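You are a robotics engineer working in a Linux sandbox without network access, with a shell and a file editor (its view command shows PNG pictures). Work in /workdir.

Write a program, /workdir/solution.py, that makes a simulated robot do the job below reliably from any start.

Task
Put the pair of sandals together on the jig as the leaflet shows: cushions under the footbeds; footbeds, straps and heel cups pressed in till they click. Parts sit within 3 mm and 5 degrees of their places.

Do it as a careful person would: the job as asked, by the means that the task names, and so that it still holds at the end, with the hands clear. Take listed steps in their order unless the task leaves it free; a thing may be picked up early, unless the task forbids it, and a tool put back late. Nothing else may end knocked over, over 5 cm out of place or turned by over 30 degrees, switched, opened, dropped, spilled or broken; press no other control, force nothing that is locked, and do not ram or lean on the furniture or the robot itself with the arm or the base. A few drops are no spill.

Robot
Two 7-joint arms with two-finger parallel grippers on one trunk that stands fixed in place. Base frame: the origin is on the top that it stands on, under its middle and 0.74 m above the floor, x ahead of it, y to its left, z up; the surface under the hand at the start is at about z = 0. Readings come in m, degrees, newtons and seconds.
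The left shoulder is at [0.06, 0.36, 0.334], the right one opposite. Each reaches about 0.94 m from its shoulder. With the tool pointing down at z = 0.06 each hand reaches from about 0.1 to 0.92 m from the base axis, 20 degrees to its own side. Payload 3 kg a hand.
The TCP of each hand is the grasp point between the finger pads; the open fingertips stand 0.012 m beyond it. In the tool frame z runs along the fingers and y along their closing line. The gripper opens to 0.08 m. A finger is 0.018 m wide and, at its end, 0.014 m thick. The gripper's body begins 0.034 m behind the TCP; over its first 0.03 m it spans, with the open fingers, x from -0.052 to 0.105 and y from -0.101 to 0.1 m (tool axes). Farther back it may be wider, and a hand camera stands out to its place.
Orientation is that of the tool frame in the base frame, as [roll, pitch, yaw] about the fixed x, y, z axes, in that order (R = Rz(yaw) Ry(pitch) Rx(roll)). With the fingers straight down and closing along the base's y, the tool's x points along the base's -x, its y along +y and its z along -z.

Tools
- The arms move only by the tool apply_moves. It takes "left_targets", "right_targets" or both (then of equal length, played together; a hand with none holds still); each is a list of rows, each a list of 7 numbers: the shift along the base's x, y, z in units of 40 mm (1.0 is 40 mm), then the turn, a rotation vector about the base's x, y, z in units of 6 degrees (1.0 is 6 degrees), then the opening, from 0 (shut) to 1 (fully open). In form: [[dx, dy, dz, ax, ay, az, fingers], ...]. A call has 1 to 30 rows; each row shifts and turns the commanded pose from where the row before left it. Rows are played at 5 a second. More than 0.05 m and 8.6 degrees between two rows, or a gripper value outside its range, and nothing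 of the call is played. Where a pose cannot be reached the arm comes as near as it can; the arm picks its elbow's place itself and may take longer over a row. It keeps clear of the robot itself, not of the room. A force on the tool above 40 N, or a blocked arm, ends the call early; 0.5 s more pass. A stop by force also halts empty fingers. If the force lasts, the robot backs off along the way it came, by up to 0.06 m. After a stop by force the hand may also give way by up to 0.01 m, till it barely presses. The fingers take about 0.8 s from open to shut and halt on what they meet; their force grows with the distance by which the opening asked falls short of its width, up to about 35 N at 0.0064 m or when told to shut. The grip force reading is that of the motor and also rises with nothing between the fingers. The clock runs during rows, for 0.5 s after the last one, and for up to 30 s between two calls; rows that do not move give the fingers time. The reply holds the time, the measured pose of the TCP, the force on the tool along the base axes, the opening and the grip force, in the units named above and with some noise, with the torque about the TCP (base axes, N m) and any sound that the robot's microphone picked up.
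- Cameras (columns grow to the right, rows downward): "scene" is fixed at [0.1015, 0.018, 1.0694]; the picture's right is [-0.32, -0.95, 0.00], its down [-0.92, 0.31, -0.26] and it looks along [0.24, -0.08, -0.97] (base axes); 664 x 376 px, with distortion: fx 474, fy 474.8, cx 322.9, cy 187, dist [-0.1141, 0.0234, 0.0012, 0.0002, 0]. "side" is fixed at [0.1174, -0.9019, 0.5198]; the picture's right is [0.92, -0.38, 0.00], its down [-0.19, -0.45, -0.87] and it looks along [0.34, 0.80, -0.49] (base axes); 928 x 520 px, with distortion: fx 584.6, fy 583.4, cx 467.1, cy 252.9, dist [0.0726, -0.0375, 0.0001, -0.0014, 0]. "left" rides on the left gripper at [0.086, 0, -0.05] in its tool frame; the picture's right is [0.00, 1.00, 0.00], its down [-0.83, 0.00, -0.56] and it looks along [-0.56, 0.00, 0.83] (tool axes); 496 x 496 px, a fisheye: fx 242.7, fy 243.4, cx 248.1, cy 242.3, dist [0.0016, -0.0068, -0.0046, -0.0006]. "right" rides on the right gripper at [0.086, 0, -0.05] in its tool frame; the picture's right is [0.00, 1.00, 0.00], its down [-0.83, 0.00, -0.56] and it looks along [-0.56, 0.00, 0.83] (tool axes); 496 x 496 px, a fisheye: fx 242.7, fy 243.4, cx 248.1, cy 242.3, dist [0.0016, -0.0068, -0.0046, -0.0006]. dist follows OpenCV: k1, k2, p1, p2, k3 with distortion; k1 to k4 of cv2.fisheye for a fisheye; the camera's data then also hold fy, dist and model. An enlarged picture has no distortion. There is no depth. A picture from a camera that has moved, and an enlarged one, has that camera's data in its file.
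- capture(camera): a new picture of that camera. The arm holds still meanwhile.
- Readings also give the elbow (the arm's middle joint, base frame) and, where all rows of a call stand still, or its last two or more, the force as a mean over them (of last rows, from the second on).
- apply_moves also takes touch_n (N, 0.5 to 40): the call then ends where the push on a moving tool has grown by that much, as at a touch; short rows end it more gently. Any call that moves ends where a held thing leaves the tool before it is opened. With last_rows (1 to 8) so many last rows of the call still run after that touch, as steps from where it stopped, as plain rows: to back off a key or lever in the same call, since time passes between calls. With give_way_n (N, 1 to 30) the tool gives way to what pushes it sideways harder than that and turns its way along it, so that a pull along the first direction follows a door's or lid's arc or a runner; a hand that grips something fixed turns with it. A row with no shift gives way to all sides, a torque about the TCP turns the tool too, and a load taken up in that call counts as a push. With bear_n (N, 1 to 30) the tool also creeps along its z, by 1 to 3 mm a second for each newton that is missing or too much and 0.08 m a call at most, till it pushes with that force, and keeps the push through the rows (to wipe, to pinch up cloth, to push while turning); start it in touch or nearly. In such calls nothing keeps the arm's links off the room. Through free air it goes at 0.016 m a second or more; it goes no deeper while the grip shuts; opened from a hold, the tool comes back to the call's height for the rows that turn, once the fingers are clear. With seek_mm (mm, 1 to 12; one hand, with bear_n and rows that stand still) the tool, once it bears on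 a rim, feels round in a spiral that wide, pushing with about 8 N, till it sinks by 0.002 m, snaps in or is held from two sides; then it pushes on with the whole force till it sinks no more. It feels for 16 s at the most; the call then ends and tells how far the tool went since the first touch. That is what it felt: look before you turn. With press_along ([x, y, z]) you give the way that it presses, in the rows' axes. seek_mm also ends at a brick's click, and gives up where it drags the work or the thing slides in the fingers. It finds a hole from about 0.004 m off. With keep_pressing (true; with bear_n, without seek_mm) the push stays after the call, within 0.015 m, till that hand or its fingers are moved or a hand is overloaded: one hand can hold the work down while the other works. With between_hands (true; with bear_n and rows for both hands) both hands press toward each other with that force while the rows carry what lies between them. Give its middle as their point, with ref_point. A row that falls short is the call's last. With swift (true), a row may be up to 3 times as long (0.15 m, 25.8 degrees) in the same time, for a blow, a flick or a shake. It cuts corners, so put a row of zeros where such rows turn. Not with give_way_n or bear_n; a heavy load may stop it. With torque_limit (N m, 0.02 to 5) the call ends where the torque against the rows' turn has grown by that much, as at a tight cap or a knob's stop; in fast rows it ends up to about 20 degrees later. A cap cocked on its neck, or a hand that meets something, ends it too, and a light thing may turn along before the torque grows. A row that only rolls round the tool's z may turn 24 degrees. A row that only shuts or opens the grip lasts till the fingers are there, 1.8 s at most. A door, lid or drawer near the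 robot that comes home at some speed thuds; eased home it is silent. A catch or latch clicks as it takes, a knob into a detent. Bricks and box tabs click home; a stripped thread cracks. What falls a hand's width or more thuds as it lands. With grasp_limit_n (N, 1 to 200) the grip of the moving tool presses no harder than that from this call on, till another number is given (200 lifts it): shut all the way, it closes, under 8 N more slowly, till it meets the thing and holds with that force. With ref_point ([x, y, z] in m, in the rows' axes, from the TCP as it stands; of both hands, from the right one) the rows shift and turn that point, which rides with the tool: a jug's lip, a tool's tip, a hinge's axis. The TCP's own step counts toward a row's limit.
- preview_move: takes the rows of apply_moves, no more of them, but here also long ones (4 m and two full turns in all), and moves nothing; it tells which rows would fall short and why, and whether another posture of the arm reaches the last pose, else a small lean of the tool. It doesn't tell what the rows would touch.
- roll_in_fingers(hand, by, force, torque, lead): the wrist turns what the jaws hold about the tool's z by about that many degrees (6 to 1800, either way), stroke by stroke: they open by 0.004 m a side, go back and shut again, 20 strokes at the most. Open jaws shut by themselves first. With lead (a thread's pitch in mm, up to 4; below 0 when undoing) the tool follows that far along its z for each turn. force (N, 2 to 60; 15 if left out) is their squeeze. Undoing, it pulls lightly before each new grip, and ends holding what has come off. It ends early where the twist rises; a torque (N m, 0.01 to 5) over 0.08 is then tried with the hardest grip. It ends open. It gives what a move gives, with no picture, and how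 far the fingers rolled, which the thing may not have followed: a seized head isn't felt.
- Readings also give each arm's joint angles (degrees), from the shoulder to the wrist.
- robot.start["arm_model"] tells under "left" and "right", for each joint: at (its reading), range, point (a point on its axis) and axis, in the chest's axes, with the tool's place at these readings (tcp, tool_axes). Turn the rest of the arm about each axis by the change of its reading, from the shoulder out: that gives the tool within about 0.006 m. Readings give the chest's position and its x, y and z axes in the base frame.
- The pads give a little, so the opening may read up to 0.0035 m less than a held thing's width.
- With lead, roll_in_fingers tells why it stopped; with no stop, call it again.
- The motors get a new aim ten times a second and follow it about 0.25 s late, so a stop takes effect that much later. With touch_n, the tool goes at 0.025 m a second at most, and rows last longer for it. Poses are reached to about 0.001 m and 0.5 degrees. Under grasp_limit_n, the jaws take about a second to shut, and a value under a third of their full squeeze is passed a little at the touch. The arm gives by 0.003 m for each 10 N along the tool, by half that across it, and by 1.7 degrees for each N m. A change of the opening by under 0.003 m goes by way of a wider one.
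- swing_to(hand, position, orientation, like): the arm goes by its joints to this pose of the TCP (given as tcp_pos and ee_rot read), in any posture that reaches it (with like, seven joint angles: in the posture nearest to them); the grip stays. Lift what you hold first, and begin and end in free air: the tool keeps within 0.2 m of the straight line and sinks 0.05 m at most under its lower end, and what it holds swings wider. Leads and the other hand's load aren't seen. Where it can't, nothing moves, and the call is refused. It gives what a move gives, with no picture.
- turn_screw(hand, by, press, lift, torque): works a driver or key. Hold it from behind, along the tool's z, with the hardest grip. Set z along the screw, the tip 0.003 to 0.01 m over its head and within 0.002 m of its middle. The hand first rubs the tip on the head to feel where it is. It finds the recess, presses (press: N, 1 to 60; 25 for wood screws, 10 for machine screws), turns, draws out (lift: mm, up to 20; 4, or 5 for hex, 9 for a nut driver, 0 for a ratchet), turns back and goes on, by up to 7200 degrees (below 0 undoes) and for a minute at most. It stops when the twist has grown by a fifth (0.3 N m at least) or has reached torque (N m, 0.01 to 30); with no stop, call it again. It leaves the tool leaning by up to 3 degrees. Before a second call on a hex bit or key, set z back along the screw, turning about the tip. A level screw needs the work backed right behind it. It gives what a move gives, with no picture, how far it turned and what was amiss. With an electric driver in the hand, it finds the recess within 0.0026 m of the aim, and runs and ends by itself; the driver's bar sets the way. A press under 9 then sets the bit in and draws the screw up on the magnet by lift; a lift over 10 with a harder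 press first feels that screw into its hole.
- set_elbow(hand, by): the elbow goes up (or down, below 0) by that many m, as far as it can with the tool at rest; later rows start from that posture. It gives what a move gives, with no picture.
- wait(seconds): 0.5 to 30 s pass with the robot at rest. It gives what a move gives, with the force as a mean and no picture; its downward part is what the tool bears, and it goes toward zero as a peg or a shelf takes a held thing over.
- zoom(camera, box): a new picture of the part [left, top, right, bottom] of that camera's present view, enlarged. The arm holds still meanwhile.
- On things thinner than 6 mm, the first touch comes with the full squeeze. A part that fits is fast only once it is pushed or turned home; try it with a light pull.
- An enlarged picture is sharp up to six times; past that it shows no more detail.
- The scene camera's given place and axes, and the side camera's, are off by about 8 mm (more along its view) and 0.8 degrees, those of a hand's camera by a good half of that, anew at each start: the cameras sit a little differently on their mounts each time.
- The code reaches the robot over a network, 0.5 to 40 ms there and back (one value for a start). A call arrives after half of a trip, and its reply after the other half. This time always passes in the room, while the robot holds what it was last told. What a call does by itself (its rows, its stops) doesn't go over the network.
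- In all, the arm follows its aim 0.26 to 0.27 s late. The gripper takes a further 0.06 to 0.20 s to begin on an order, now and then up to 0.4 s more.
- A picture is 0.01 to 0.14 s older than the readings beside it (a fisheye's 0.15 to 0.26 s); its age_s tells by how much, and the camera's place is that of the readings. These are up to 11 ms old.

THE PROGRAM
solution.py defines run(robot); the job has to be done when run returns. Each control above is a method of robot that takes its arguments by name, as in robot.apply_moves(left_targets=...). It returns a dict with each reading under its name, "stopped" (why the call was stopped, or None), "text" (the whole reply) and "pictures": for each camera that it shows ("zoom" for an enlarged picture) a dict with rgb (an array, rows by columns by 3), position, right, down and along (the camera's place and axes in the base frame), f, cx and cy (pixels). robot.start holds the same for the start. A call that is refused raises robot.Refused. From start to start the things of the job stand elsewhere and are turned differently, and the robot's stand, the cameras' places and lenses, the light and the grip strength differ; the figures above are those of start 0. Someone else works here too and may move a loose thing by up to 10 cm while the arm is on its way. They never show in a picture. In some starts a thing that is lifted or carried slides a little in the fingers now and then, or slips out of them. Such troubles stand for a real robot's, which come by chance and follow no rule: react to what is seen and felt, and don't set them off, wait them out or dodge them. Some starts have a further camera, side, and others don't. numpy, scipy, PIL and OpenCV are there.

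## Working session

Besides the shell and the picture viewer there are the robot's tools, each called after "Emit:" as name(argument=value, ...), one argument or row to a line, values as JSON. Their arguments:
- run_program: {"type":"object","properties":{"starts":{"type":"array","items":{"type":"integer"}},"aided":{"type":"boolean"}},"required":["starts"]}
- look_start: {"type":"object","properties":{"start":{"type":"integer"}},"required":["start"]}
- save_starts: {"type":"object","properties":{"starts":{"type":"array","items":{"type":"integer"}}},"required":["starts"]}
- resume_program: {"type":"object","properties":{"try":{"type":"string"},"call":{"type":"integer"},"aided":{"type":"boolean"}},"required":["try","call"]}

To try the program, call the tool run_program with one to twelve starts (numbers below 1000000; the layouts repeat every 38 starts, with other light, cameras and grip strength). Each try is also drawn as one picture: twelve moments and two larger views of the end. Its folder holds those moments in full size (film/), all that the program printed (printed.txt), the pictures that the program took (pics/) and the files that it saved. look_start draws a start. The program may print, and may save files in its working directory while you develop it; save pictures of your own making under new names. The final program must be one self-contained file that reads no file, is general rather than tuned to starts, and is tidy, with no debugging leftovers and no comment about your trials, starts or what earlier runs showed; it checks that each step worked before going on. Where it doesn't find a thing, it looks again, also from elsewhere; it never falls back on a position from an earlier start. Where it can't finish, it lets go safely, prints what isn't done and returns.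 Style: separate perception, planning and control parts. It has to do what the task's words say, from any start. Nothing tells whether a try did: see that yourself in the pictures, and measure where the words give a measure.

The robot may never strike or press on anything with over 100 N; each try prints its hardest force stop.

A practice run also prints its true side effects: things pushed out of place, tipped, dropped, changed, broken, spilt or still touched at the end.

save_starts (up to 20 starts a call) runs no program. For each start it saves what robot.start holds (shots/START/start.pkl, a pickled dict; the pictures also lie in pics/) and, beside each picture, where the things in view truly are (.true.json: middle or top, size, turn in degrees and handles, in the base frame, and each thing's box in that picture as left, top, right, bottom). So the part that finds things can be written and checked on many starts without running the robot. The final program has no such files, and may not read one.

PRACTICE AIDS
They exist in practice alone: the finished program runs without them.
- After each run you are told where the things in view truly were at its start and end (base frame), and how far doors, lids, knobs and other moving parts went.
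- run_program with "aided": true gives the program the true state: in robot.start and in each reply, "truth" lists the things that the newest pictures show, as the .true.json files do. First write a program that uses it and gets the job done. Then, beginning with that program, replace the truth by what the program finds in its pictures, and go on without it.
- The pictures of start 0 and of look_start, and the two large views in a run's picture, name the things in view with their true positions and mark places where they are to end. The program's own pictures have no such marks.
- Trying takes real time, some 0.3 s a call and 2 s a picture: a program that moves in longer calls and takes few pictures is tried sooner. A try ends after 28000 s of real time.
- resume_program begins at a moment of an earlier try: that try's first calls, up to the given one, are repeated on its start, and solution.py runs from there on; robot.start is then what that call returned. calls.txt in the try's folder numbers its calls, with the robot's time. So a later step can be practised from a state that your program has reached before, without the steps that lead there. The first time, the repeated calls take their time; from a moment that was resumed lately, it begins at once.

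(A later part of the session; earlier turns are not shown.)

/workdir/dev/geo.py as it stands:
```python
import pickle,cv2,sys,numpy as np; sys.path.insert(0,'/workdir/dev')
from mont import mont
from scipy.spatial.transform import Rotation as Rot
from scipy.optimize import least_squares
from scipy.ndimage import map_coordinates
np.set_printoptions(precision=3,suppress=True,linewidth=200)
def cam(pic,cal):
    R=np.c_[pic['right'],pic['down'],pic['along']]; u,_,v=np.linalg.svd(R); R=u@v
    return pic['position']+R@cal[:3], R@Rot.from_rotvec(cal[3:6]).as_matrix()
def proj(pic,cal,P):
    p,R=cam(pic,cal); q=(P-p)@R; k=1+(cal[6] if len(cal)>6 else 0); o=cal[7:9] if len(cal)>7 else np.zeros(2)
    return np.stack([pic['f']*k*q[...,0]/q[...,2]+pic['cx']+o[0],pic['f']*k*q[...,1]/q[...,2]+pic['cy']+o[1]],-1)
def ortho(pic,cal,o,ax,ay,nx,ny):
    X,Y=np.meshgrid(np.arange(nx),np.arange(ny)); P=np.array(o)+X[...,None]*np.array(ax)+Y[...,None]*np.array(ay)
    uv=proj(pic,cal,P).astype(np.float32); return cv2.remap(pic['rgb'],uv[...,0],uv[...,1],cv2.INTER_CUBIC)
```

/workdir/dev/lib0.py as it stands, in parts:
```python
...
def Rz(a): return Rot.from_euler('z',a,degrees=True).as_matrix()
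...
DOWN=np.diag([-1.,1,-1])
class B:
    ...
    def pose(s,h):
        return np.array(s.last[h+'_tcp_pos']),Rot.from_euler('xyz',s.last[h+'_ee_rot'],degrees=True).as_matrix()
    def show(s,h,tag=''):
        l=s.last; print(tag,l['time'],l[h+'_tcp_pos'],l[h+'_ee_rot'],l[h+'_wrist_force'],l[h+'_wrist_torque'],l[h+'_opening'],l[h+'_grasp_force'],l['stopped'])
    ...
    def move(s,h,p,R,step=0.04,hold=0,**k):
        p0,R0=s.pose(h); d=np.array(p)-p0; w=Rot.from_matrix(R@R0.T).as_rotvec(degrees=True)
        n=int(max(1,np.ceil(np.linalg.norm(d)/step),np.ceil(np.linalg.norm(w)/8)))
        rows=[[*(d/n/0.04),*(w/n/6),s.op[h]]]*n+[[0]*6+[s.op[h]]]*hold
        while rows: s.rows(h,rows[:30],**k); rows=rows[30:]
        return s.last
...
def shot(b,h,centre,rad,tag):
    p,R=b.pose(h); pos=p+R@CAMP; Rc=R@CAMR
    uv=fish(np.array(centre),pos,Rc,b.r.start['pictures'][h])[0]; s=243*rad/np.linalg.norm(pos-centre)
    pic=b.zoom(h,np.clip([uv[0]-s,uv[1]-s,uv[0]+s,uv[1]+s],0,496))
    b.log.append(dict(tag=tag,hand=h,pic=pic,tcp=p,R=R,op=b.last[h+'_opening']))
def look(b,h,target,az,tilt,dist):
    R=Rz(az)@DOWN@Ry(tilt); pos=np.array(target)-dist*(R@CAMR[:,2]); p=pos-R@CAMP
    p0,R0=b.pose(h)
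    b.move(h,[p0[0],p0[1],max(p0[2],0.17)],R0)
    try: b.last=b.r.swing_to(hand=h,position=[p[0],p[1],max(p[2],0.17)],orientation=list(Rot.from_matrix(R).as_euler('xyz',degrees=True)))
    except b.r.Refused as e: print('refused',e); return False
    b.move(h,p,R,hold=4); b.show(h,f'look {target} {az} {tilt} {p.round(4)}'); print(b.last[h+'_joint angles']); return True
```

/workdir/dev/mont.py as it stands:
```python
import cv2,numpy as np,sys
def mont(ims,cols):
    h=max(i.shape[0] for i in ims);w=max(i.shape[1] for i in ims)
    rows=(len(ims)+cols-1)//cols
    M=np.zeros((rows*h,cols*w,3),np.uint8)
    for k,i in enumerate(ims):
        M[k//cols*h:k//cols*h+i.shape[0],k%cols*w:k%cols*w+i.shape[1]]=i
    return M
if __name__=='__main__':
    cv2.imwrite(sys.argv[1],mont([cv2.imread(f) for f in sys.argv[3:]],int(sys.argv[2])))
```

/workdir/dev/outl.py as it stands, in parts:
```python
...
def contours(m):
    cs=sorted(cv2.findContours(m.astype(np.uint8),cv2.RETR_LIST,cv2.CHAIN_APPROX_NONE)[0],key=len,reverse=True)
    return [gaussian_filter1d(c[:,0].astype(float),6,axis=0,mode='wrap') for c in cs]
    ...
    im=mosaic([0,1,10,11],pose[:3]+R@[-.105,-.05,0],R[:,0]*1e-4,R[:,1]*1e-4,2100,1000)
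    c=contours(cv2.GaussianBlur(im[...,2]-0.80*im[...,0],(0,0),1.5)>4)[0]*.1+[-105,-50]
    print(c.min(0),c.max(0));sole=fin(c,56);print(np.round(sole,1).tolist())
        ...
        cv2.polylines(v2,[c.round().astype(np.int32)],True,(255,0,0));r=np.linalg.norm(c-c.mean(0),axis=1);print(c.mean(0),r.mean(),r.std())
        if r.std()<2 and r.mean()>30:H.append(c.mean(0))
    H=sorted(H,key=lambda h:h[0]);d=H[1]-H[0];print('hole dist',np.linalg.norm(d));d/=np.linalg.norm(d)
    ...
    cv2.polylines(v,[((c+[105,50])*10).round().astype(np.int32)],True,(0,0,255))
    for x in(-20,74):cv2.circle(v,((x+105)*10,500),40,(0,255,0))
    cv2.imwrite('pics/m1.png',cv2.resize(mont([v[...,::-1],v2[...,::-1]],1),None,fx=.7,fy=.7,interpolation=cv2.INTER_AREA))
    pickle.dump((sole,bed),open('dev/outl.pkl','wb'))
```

View /workdir/pics/m1.png

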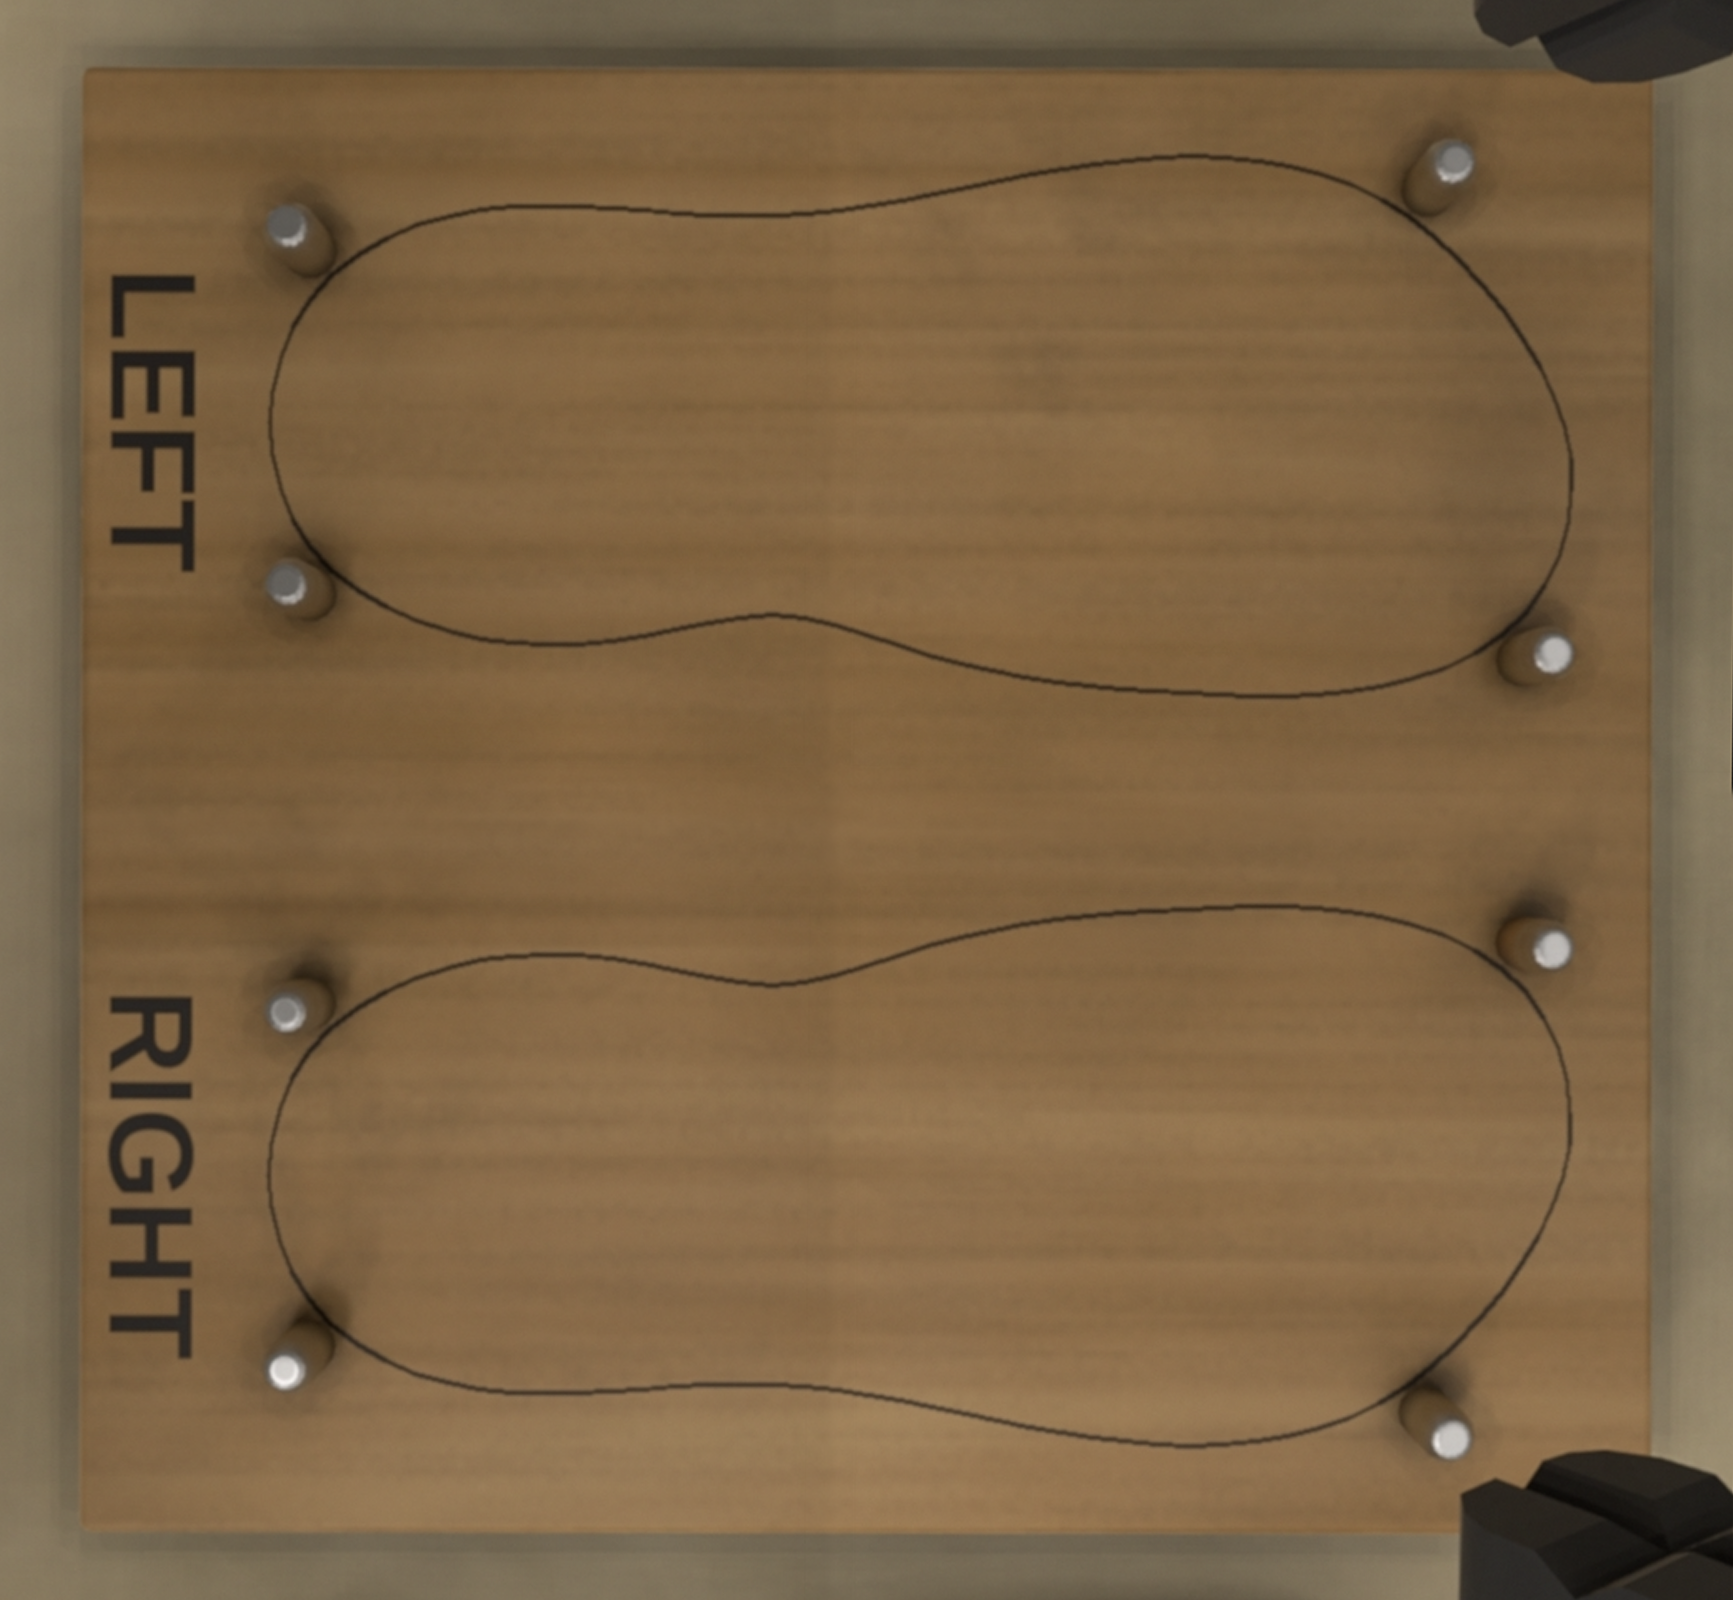

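```bash
cd /workdir; python3 - <<'E'
s=open('dev/outl.py').read()
s=s.replace("c=contours(cv2.GaussianBlur(im[...,2]-0.80*im[...,0],(0,0),1.5)>4)","m=cv2.GaussianBlur(im[...,2]-0.80*im[...,0],(0,0),1.5)>4;m[195:800,900:1200]=1;m=cv2.morphologyEx(m.astype(np.uint8),cv2.MORPH_CLOSE,np.ones((1,31)));c=contours(m)")
s=s.replace("if r.std()<2 and","if r.std()<2.5 and").replace("[-20,0]","[-20.5,0]").replace("for x in(-20,74):cv2.circle(v,((x+105)*10,500)","for x in(-20.5,71):cv2.circle(v,(int((x+105)*10),500)").replace("fx=.7,fy=.7","fx=.6,fy=.6")
open('dev/outl.py','w').write(s)
E
python3 dev/outl.py
```

```text
[-96.887 -39.938] [97.078 40.149]
[[-96.9, 0.0], [-95.8, -8.3], [-92.6, -15.9], [-87.3, -22.3], [-80.4, -27.1], [-72.7, -30.2], [-64.5, -31.9], [-56.1, -32.4], [-47.8, -32.2], [-39.4, -31.7], [-31.1, -31.1], [-22.7, -31.1], [-14.4, -31.7], [-6.1, -32.9], [2.1, -34.5], [10.3, -36.1], [18.5, -37.7], [26.8, -39.0], [35.1, -39.8], [43.5, -39.9], [51.8, -39.1], [59.9, -37.3], [67.6, -34.1], [74.6, -29.5], [80.9, -24.0], [86.3, -17.6], [91.0, -10.7], [94.7, -3.2], [96.8, 4.8], [96.7, 13.2], [94.3, 21.1], [89.8, 28.1], [83.3, 33.4], [75.7, 36.8], [67.6, 38.9], [59.3, 39.9], [50.9, 40.1], [42.6, 39.9], [34.2, 39.4], [25.9, 38.7], [17.6, 37.7], [9.4, 36.3], [1.2, 34.3], [-6.7, 31.7], [-14.8, 29.7], [-23.0, 28.5], [-31.3, 29.5], [-39.4, 31.2], [-47.7, 32.5], [-56.0, 32.9], [-64.4, 32.1], [-72.5, 30.2], [-80.2, 27.0], [-87.1, 22.3], [-92.5, 15.9], [-95.7, 8.3]]
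[1005.361  504.843] 552.0172370304348 215.57809498683005
[368.094 434.578] 67.10718322546046 20.06677142573265
[1708.468  570.932] 43.25548893450845 2.0635073252719383
[797.784 473.556] 43.55288138509888 1.5986717901248888
[399.81  435.776] 31.533300196075395 4.556130239361587
hole dist 915.8752279825022
[-87.409 -30.421] [86.119 30.957]
[[-87.4, -0.0], [-86.6, -5.6], [-84.4, -10.7], [-80.6, -14.9], [-75.9, -18.0], [-70.7, -20.0], [-65.2, -21.2], [-59.6, -21.8], [-54.0, -22.5], [-48.3, -22.6], [-42.7, -22.3], [-37.1, -21.9], [-31.5, -21.6], [-25.8, -21.6], [-20.2, -21.8], [-14.6, -22.2], [-9.0, -22.9], [-3.4, -23.5], [2.2, -23.6], [7.9, -23.8], [13.2, -25.6], [18.2, -28.0], [23.7, -29.1], [29.3, -29.8], [34.9, -30.3], [40.6, -30.4], [46.2, -30.1], [51.8, -29.2], [57.2, -27.7], [62.3, -25.4], [67.0, -22.3], [71.3, -18.6], [75.2, -14.5], [78.6, -10.1], [81.7, -5.4], [84.2, -0.3], [85.8, 5.1], [86.0, 10.7], [84.8, 16.2], [82.1, 21.1], [78.0, 24.9], [73.0, 27.5], [67.6, 29.2], [62.1, 30.2], [56.5, 30.8], [50.9, 30.9], [45.2, 30.8], [39.6, 30.6], [34.0, 30.3], [28.4, 29.8], [22.8, 29.3], [17.3, 27.9], [12.4, 25.2], [7.0, 23.8], [1.3, 23.7], [-4.2, 23.0], [-9.6, 21.5], [-15.1, 20.1], [-20.7, 19.4], [-26.3, 19.4], [-31.9, 20.1], [-37.4, 21.1], [-43.0, 22.3], [-48.6, 22.8], [-54.2, 23.0], [-59.8, 22.4], [-65.4, 21.5], [-70.8, 20.1], [-76.0, 17.9], [-80.7, 14.8], [-84.5, 10.7], [-86.7, 5.5]]
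```

View /workdir/pics/m1.png

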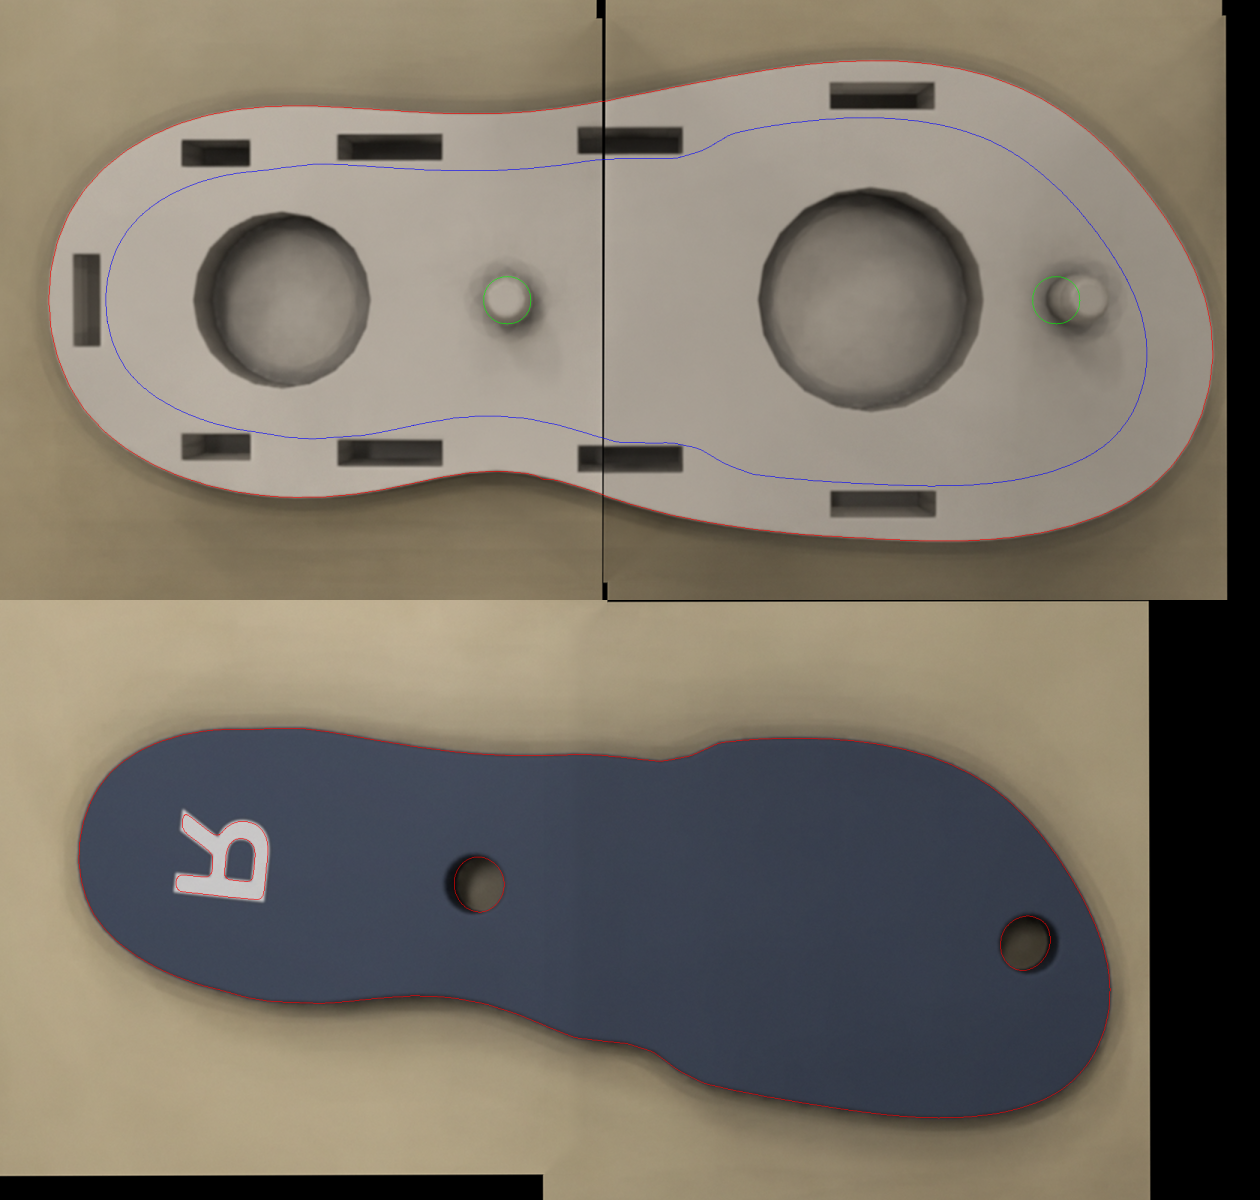

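```bash
cd /workdir; cat dev/lib0.py > solution.py; cat >> solution.py <<'E'
def run(robot):
    b=B(robot); h='right'
    G=np.array([0.40,0.0,0.25])
    b.move('left',G,DOWN,hold=3)
    look(b,h,G+[0,0,0.03],90,-56,0.45)
    for yaw,op in[(0,1),(90,1),(90,0.2),(90,0),(180,0)]:
        b.op['left']=op
        b.move('left',G,Rz(-yaw)@DOWN,hold=8)
        shot(b,h,G+[0,0,0.08],0.14,'hand'); b.log[-1]['other']=b.pose('left')
        shot(b,h,G+[0,0,0.02],0.05,'hand'); b.log[-1]['other']=b.pose('left'); b.show('left')
    b.move('left',[0.4,0.5,0.35],Rz(-90)@DOWN)
    look(b,h,[0.6,-0.28,0.1],90,-35,0.3); shot(b,h,np.array([0.62,-0.28,0.11]),0.16,'leaf')
    for t,az,tilt,d in[([0.6,-0.09,0.1],0,0,0.4),([0.45,-0.6,0.0],0,34,0.5),([0.45,-0.6,0.0],-90,-10,0.5),([0.4,0.2,0.0],45,10,0.5)]:
        look(b,h,t,az,tilt,d); shot(b,h,np.array(t),0.25,'room')
    pickle.dump(b.log,open('log.pkl','wb'))
E
```

```text
(no output)
```

Emit:
run_program(
  starts=[0],
  aided=true,
)

```text
start 0: the program ran to its end; ended at 52 s after 40 calls; force stops 0; side effects: none; picture: runs/006_start0/film.png
truly, at the start (base frame, m): sandal jig middle [0.335, -0.09, 0.016], turned -90.0 degrees; left sandal sole middle [0.351, 0.092, 0.014], turned -1.0 degrees; heel cushion middle [0.515, 0.325, 0.005], turned -83.0 degrees; ball cushion middle [0.605, 0.22, 0.005], turned -118.0 degrees; right sandal sole middle [0.325, -0.268, 0.014], turned 0.0 degrees; heel cushion middle [0.161, -0.178, 0.005], turned 100.0 degrees; ball cushion middle [0.262, -0.463, 0.005], turned 172.0 degrees; left footbed middle [0.334, 0.223, 0.004], turned 5.0 degrees; toe strap middle [0.19, 0.181, 0.022], turned -132.0 degrees; instep strap middle [0.508, 0.158, 0.028], turned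 178.0 degrees; ankle strap middle [0.499, -0.057, 0.032], turned 4.0 degrees; heel cup middle [0.448, 0.303, 0.026], turned 69.0 degrees; right footbed middle [0.267, -0.384, 0.004], turned 6.0 degrees; toe strap middle [0.44, -0.452, 0.022], turned 104.0 degrees; instep strap middle [0.541, -0.412, 0.028], turned -115.0 degrees; ankle strap middle [0.497, -0.129, 0.032], turned -19.0 degrees
truly, at the end (base frame, m): sandal jig middle [0.335, -0.09, 0.016], turned -90.0 degrees; left sandal sole middle [0.351, 0.092, 0.014], turned -1.0 degrees; heel cushion middle [0.515, 0.325, 0.005], turned -83.0 degrees; ball cushion middle [0.605, 0.22, 0.005], turned -118.0 degrees; right sandal sole middle [0.325, -0.268, 0.014], turned 0.0 degrees; heel cushion middle [0.161, -0.178, 0.005], turned 100.0 degrees; ball cushion middle [0.262, -0.463, 0.005], turned 172.0 degrees; left footbed middle [0.334, 0.223, 0.004], turned 5.0 degrees; toe strap middle [0.19, 0.181, 0.022], turned -132.0 degrees; instep strap middle [0.508, 0.158, 0.028], turned 178.0 degrees; ankle strap middle [0.499, -0.057, 0.032], turned 4.0 degrees; heel cup middle [0.448, 0.303, 0.026], turned 69.0 degrees; right footbed middle [0.267, -0.384, 0.004], turned 6.0 degrees; toe strap middle [0.44, -0.452, 0.022], turned 104.0 degrees; instep strap middle [0.541, -0.412, 0.028], turned -115.0 degrees; ankle strap middle [0.497, -0.129, 0.032], turned -19.0 degrees
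look [0.4  0.   0.28] 90 -56 [ 0.4    -0.3596  0.3205] 7.7 [0.3999, -0.3597, 0.3204] [-179.9, 56.0, -89.9] [0.0, 0.0, 0.2] [-0.01, 0.02, -0.01] 0.0801 0.1 None
[52.6, -79.5, -74.8, 154.1, -18.1, 65.5, -76.3]
 10.1 [0.3991, 0.0001, 0.2504] [-180.0, 0.0, -180.0] [0.4, 0.0, -0.7] [0.01, 0.02, -0.01] 0.0799 0.1 None
 14.7 [0.4, -0.0002, 0.2525] [-179.8, -0.1, 90.1] [0.5, 0.9, 0.0] [0.01, -0.02, 0.01] 0.0799 0.0 None
 17.1 [0.3997, -0.0002, 0.2502] [179.8, 0.0, 90.1] [-0.3, 0.9, 0.3] [0.0, -0.01, 0.0] 0.0156 0.0 None
 19.5 [0.3997, -0.0002, 0.2501] [179.8, 0.0, 90.1] [-0.3, -0.8, -0.2] [-0.01, 0.01, 0.02] 0.0 27.4 None
 24.1 [0.4, -0.0005, 0.2492] [-179.8, 0.0, -0.1] [0.0, 0.3, -0.7] [0.01, -0.01, -0.02] 0.0 26.9 None
look [0.6, -0.28, 0.1] 90 -35 [ 0.6    -0.4609  0.2136] 31.8 [0.5991, -0.4614, 0.2143] [-179.9, 35.0, -90.0] [0.3, 0.3, 0.1] [0.03, 0.0, 0.02] 0.0801 0.0 None
[88.6, -61.0, -98.1, 117.7, -29.5, 62.5, -85.1]
look [0.6, -0.09, 0.1] 0 0 [ 0.4606 -0.09    0.3795] 37.7 [0.4615, -0.0904, 0.3802] [-179.9, -0.1, 179.9] [-0.3, -1.1, -0.1] [-0.02, -0.02, -0.02] 0.0801 0.0 None
[43.2, -13.0, -8.6, 125.7, -2.1, 67.3, 35.7]
look [0.45, -0.6, 0.0] 0 34 [ 0.4902 -0.6     0.4096] 42.4 [0.4903, -0.5998, 0.4095] [179.9, -34.1, -179.9] [-0.7, 0.0, 0.0] [0.0, 0.01, -0.03] 0.0801 0.1 None
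[-12.7, 8.7, -11.3, 94.8, -12.3, 107.8, -24.9]
look [0.45, -0.6, 0.0] -90 -10 [ 0.45   -0.3444  0.3226] 47.4 [0.4499, -0.3444, 0.3228] [-180.0, 10.0, 90.2] [-0.5, 0.2, 0.2] [-0.02, 0.01, -0.03] 0.0801 0.1 None
[-65.3, -60.6, 61.0, 144.1, 41.9, 75.8, 57.4]
look [0.4, 0.2, 0.0] 45 10 [0.3082 0.1082 0.3906] 52.3 [0.3094, 0.1077, 0.3912] [179.9, -9.9, -134.9] [0.3, 0.3, -0.1] [0.02, 0.06, 0.0] 0.0801 0.1 None
[-6.3, 2.0, 68.1, 107.1, 1.1, 81.6, 16.6]
```

```bash
cd /workdir; cat >> dev/geo.py <<'E'
def grid(im,x0,y0,sx,sy,step):
    im=np.ascontiguousarray(im[...,::-1]);o=im.copy();h,w=im.shape[:2]
    for v in range(-1000,1001,step):
        x=int(round((v-x0)/sx));y=int(round((v-y0)/sy))
        if 0<=x<w: cv2.line(o,(x,0),(x,h),(0,0,255))
        if 0<=y<h: cv2.line(o,(0,y),(w,y),(0,0,255))
    im=cv2.addWeighted(im,.7,o,.3,0)
    for v in range(-1000,1001,step):
        x=int(round((v-x0)/sx));y=int(round((v-y0)/sy))
        cv2.putText(im,str(v),(x,12),0,.4,(0,255,255));cv2.putText(im,str(v),(0,y),0,.4,(0,255,255))
    return im
E
python3 - <<'E'
import sys; sys.path.insert(0,'dev')
from geo import *
import glob
L=pickle.load(open(sorted(glob.glob('runs/*/log.pkl'))[-1],'rb'));cal,pose=pickle.load(open('dev/cal0.pkl','rb'))
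ims=[]
for i,ax,s,x0,z0,st in[(0,0,.4,-130,210,20),(2,1,.4,-130,210,20),(8,0,.4,-130,210,20),(1,0,.18,-50,80,10),(3,1,.2,-65,80,10),(5,1,.12,-39,55,10)]:
    p,R=L[i]['other'];a=R[:,ax];u=-R[:,2]
    ims.append(grid(ortho(L[i]['pic'],cal,p+a*x0*1e-3+u*z0*1e-3,a*s*1e-3,-u*s*1e-3,650,600),x0,z0,s,-s,st))
cv2.imwrite('pics/m1.png',mont(ims,3))
ims=[grid(ortho(L[10]['pic'],cal,[.46,-.28,.28],[.0006,0,0],[0,0,-.0006],550,496),460,280,.6,-.6,20)]+[l['pic']['rgb'][...,::-1] for l in L[11:]]
cv2.imwrite('pics/m2.png',mont(ims,3))
E
```

```text
(no output)
```

View /workdir/pics/m1.png

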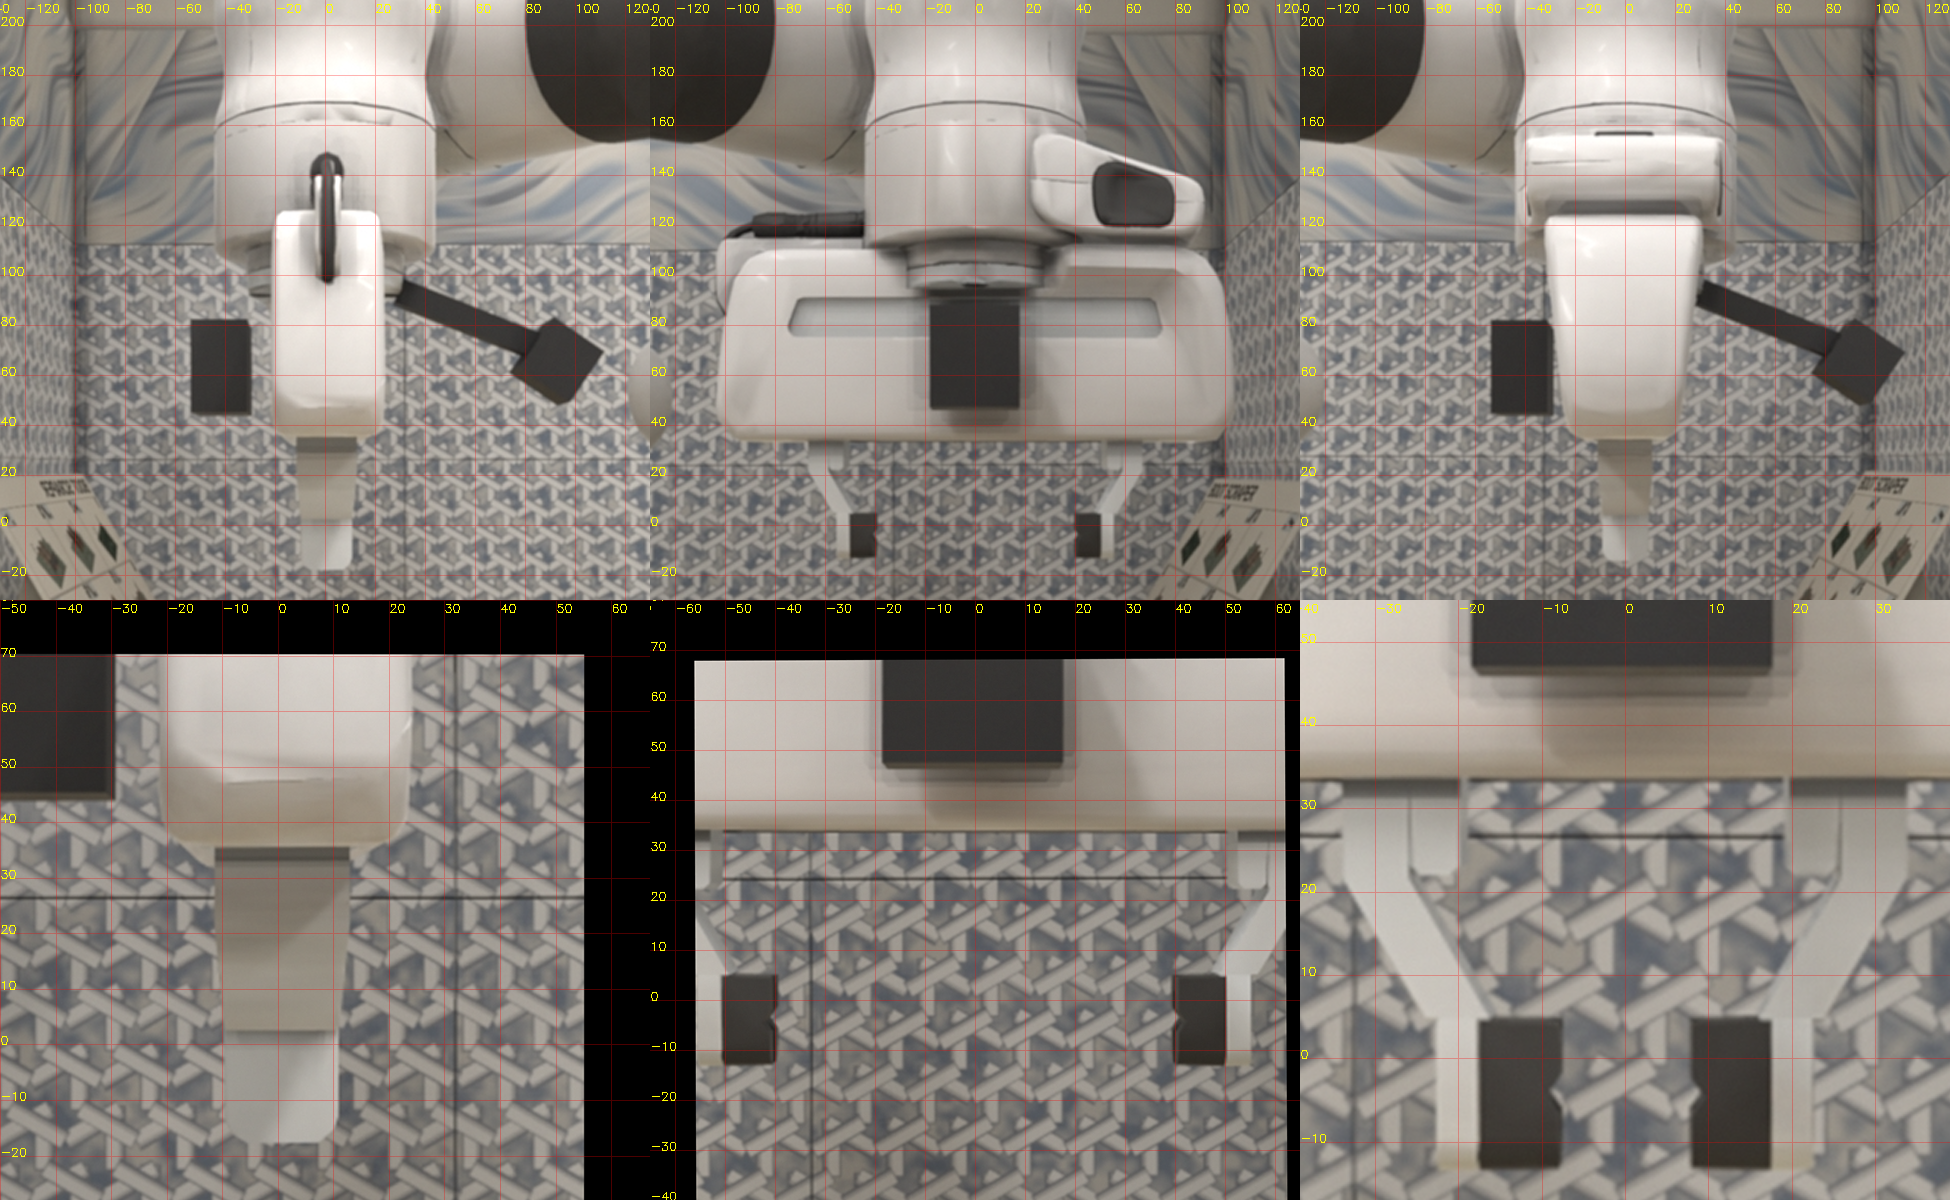

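View /workdir/pics/m2.png

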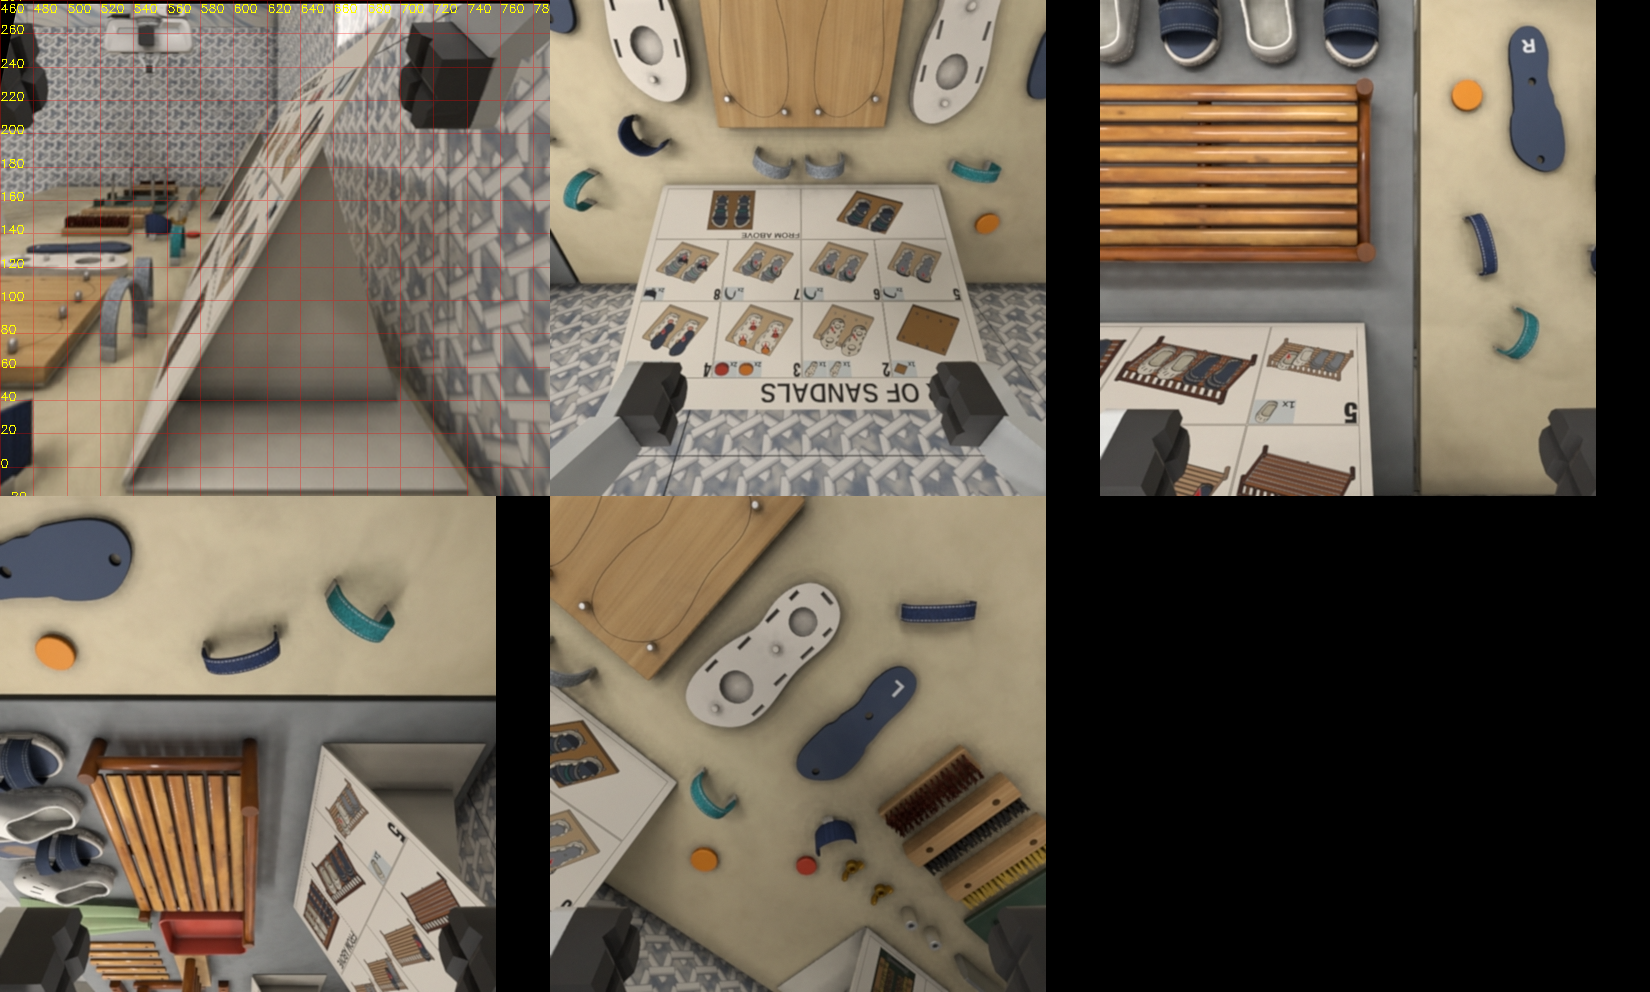

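```bash
cd /workdir; python3 - <<'E'
import sys; sys.path.insert(0,'dev')
from geo import *
ims=[]
for s in range(38):
    for h in('left','right'):
        if (s+(h=='left'))%2==0 or s<2:
            im=cv2.imread(f'shots/{s}/pics/000_{h}.png')[0:190,58:438].copy();cv2.putText(im,f'{s}{h[0]}',(2,12),0,.45,(0,255,255));ims.append(im)
cv2.imwrite('pics/m1.png',mont(ims,5))
E
```

```text
(no output)
```

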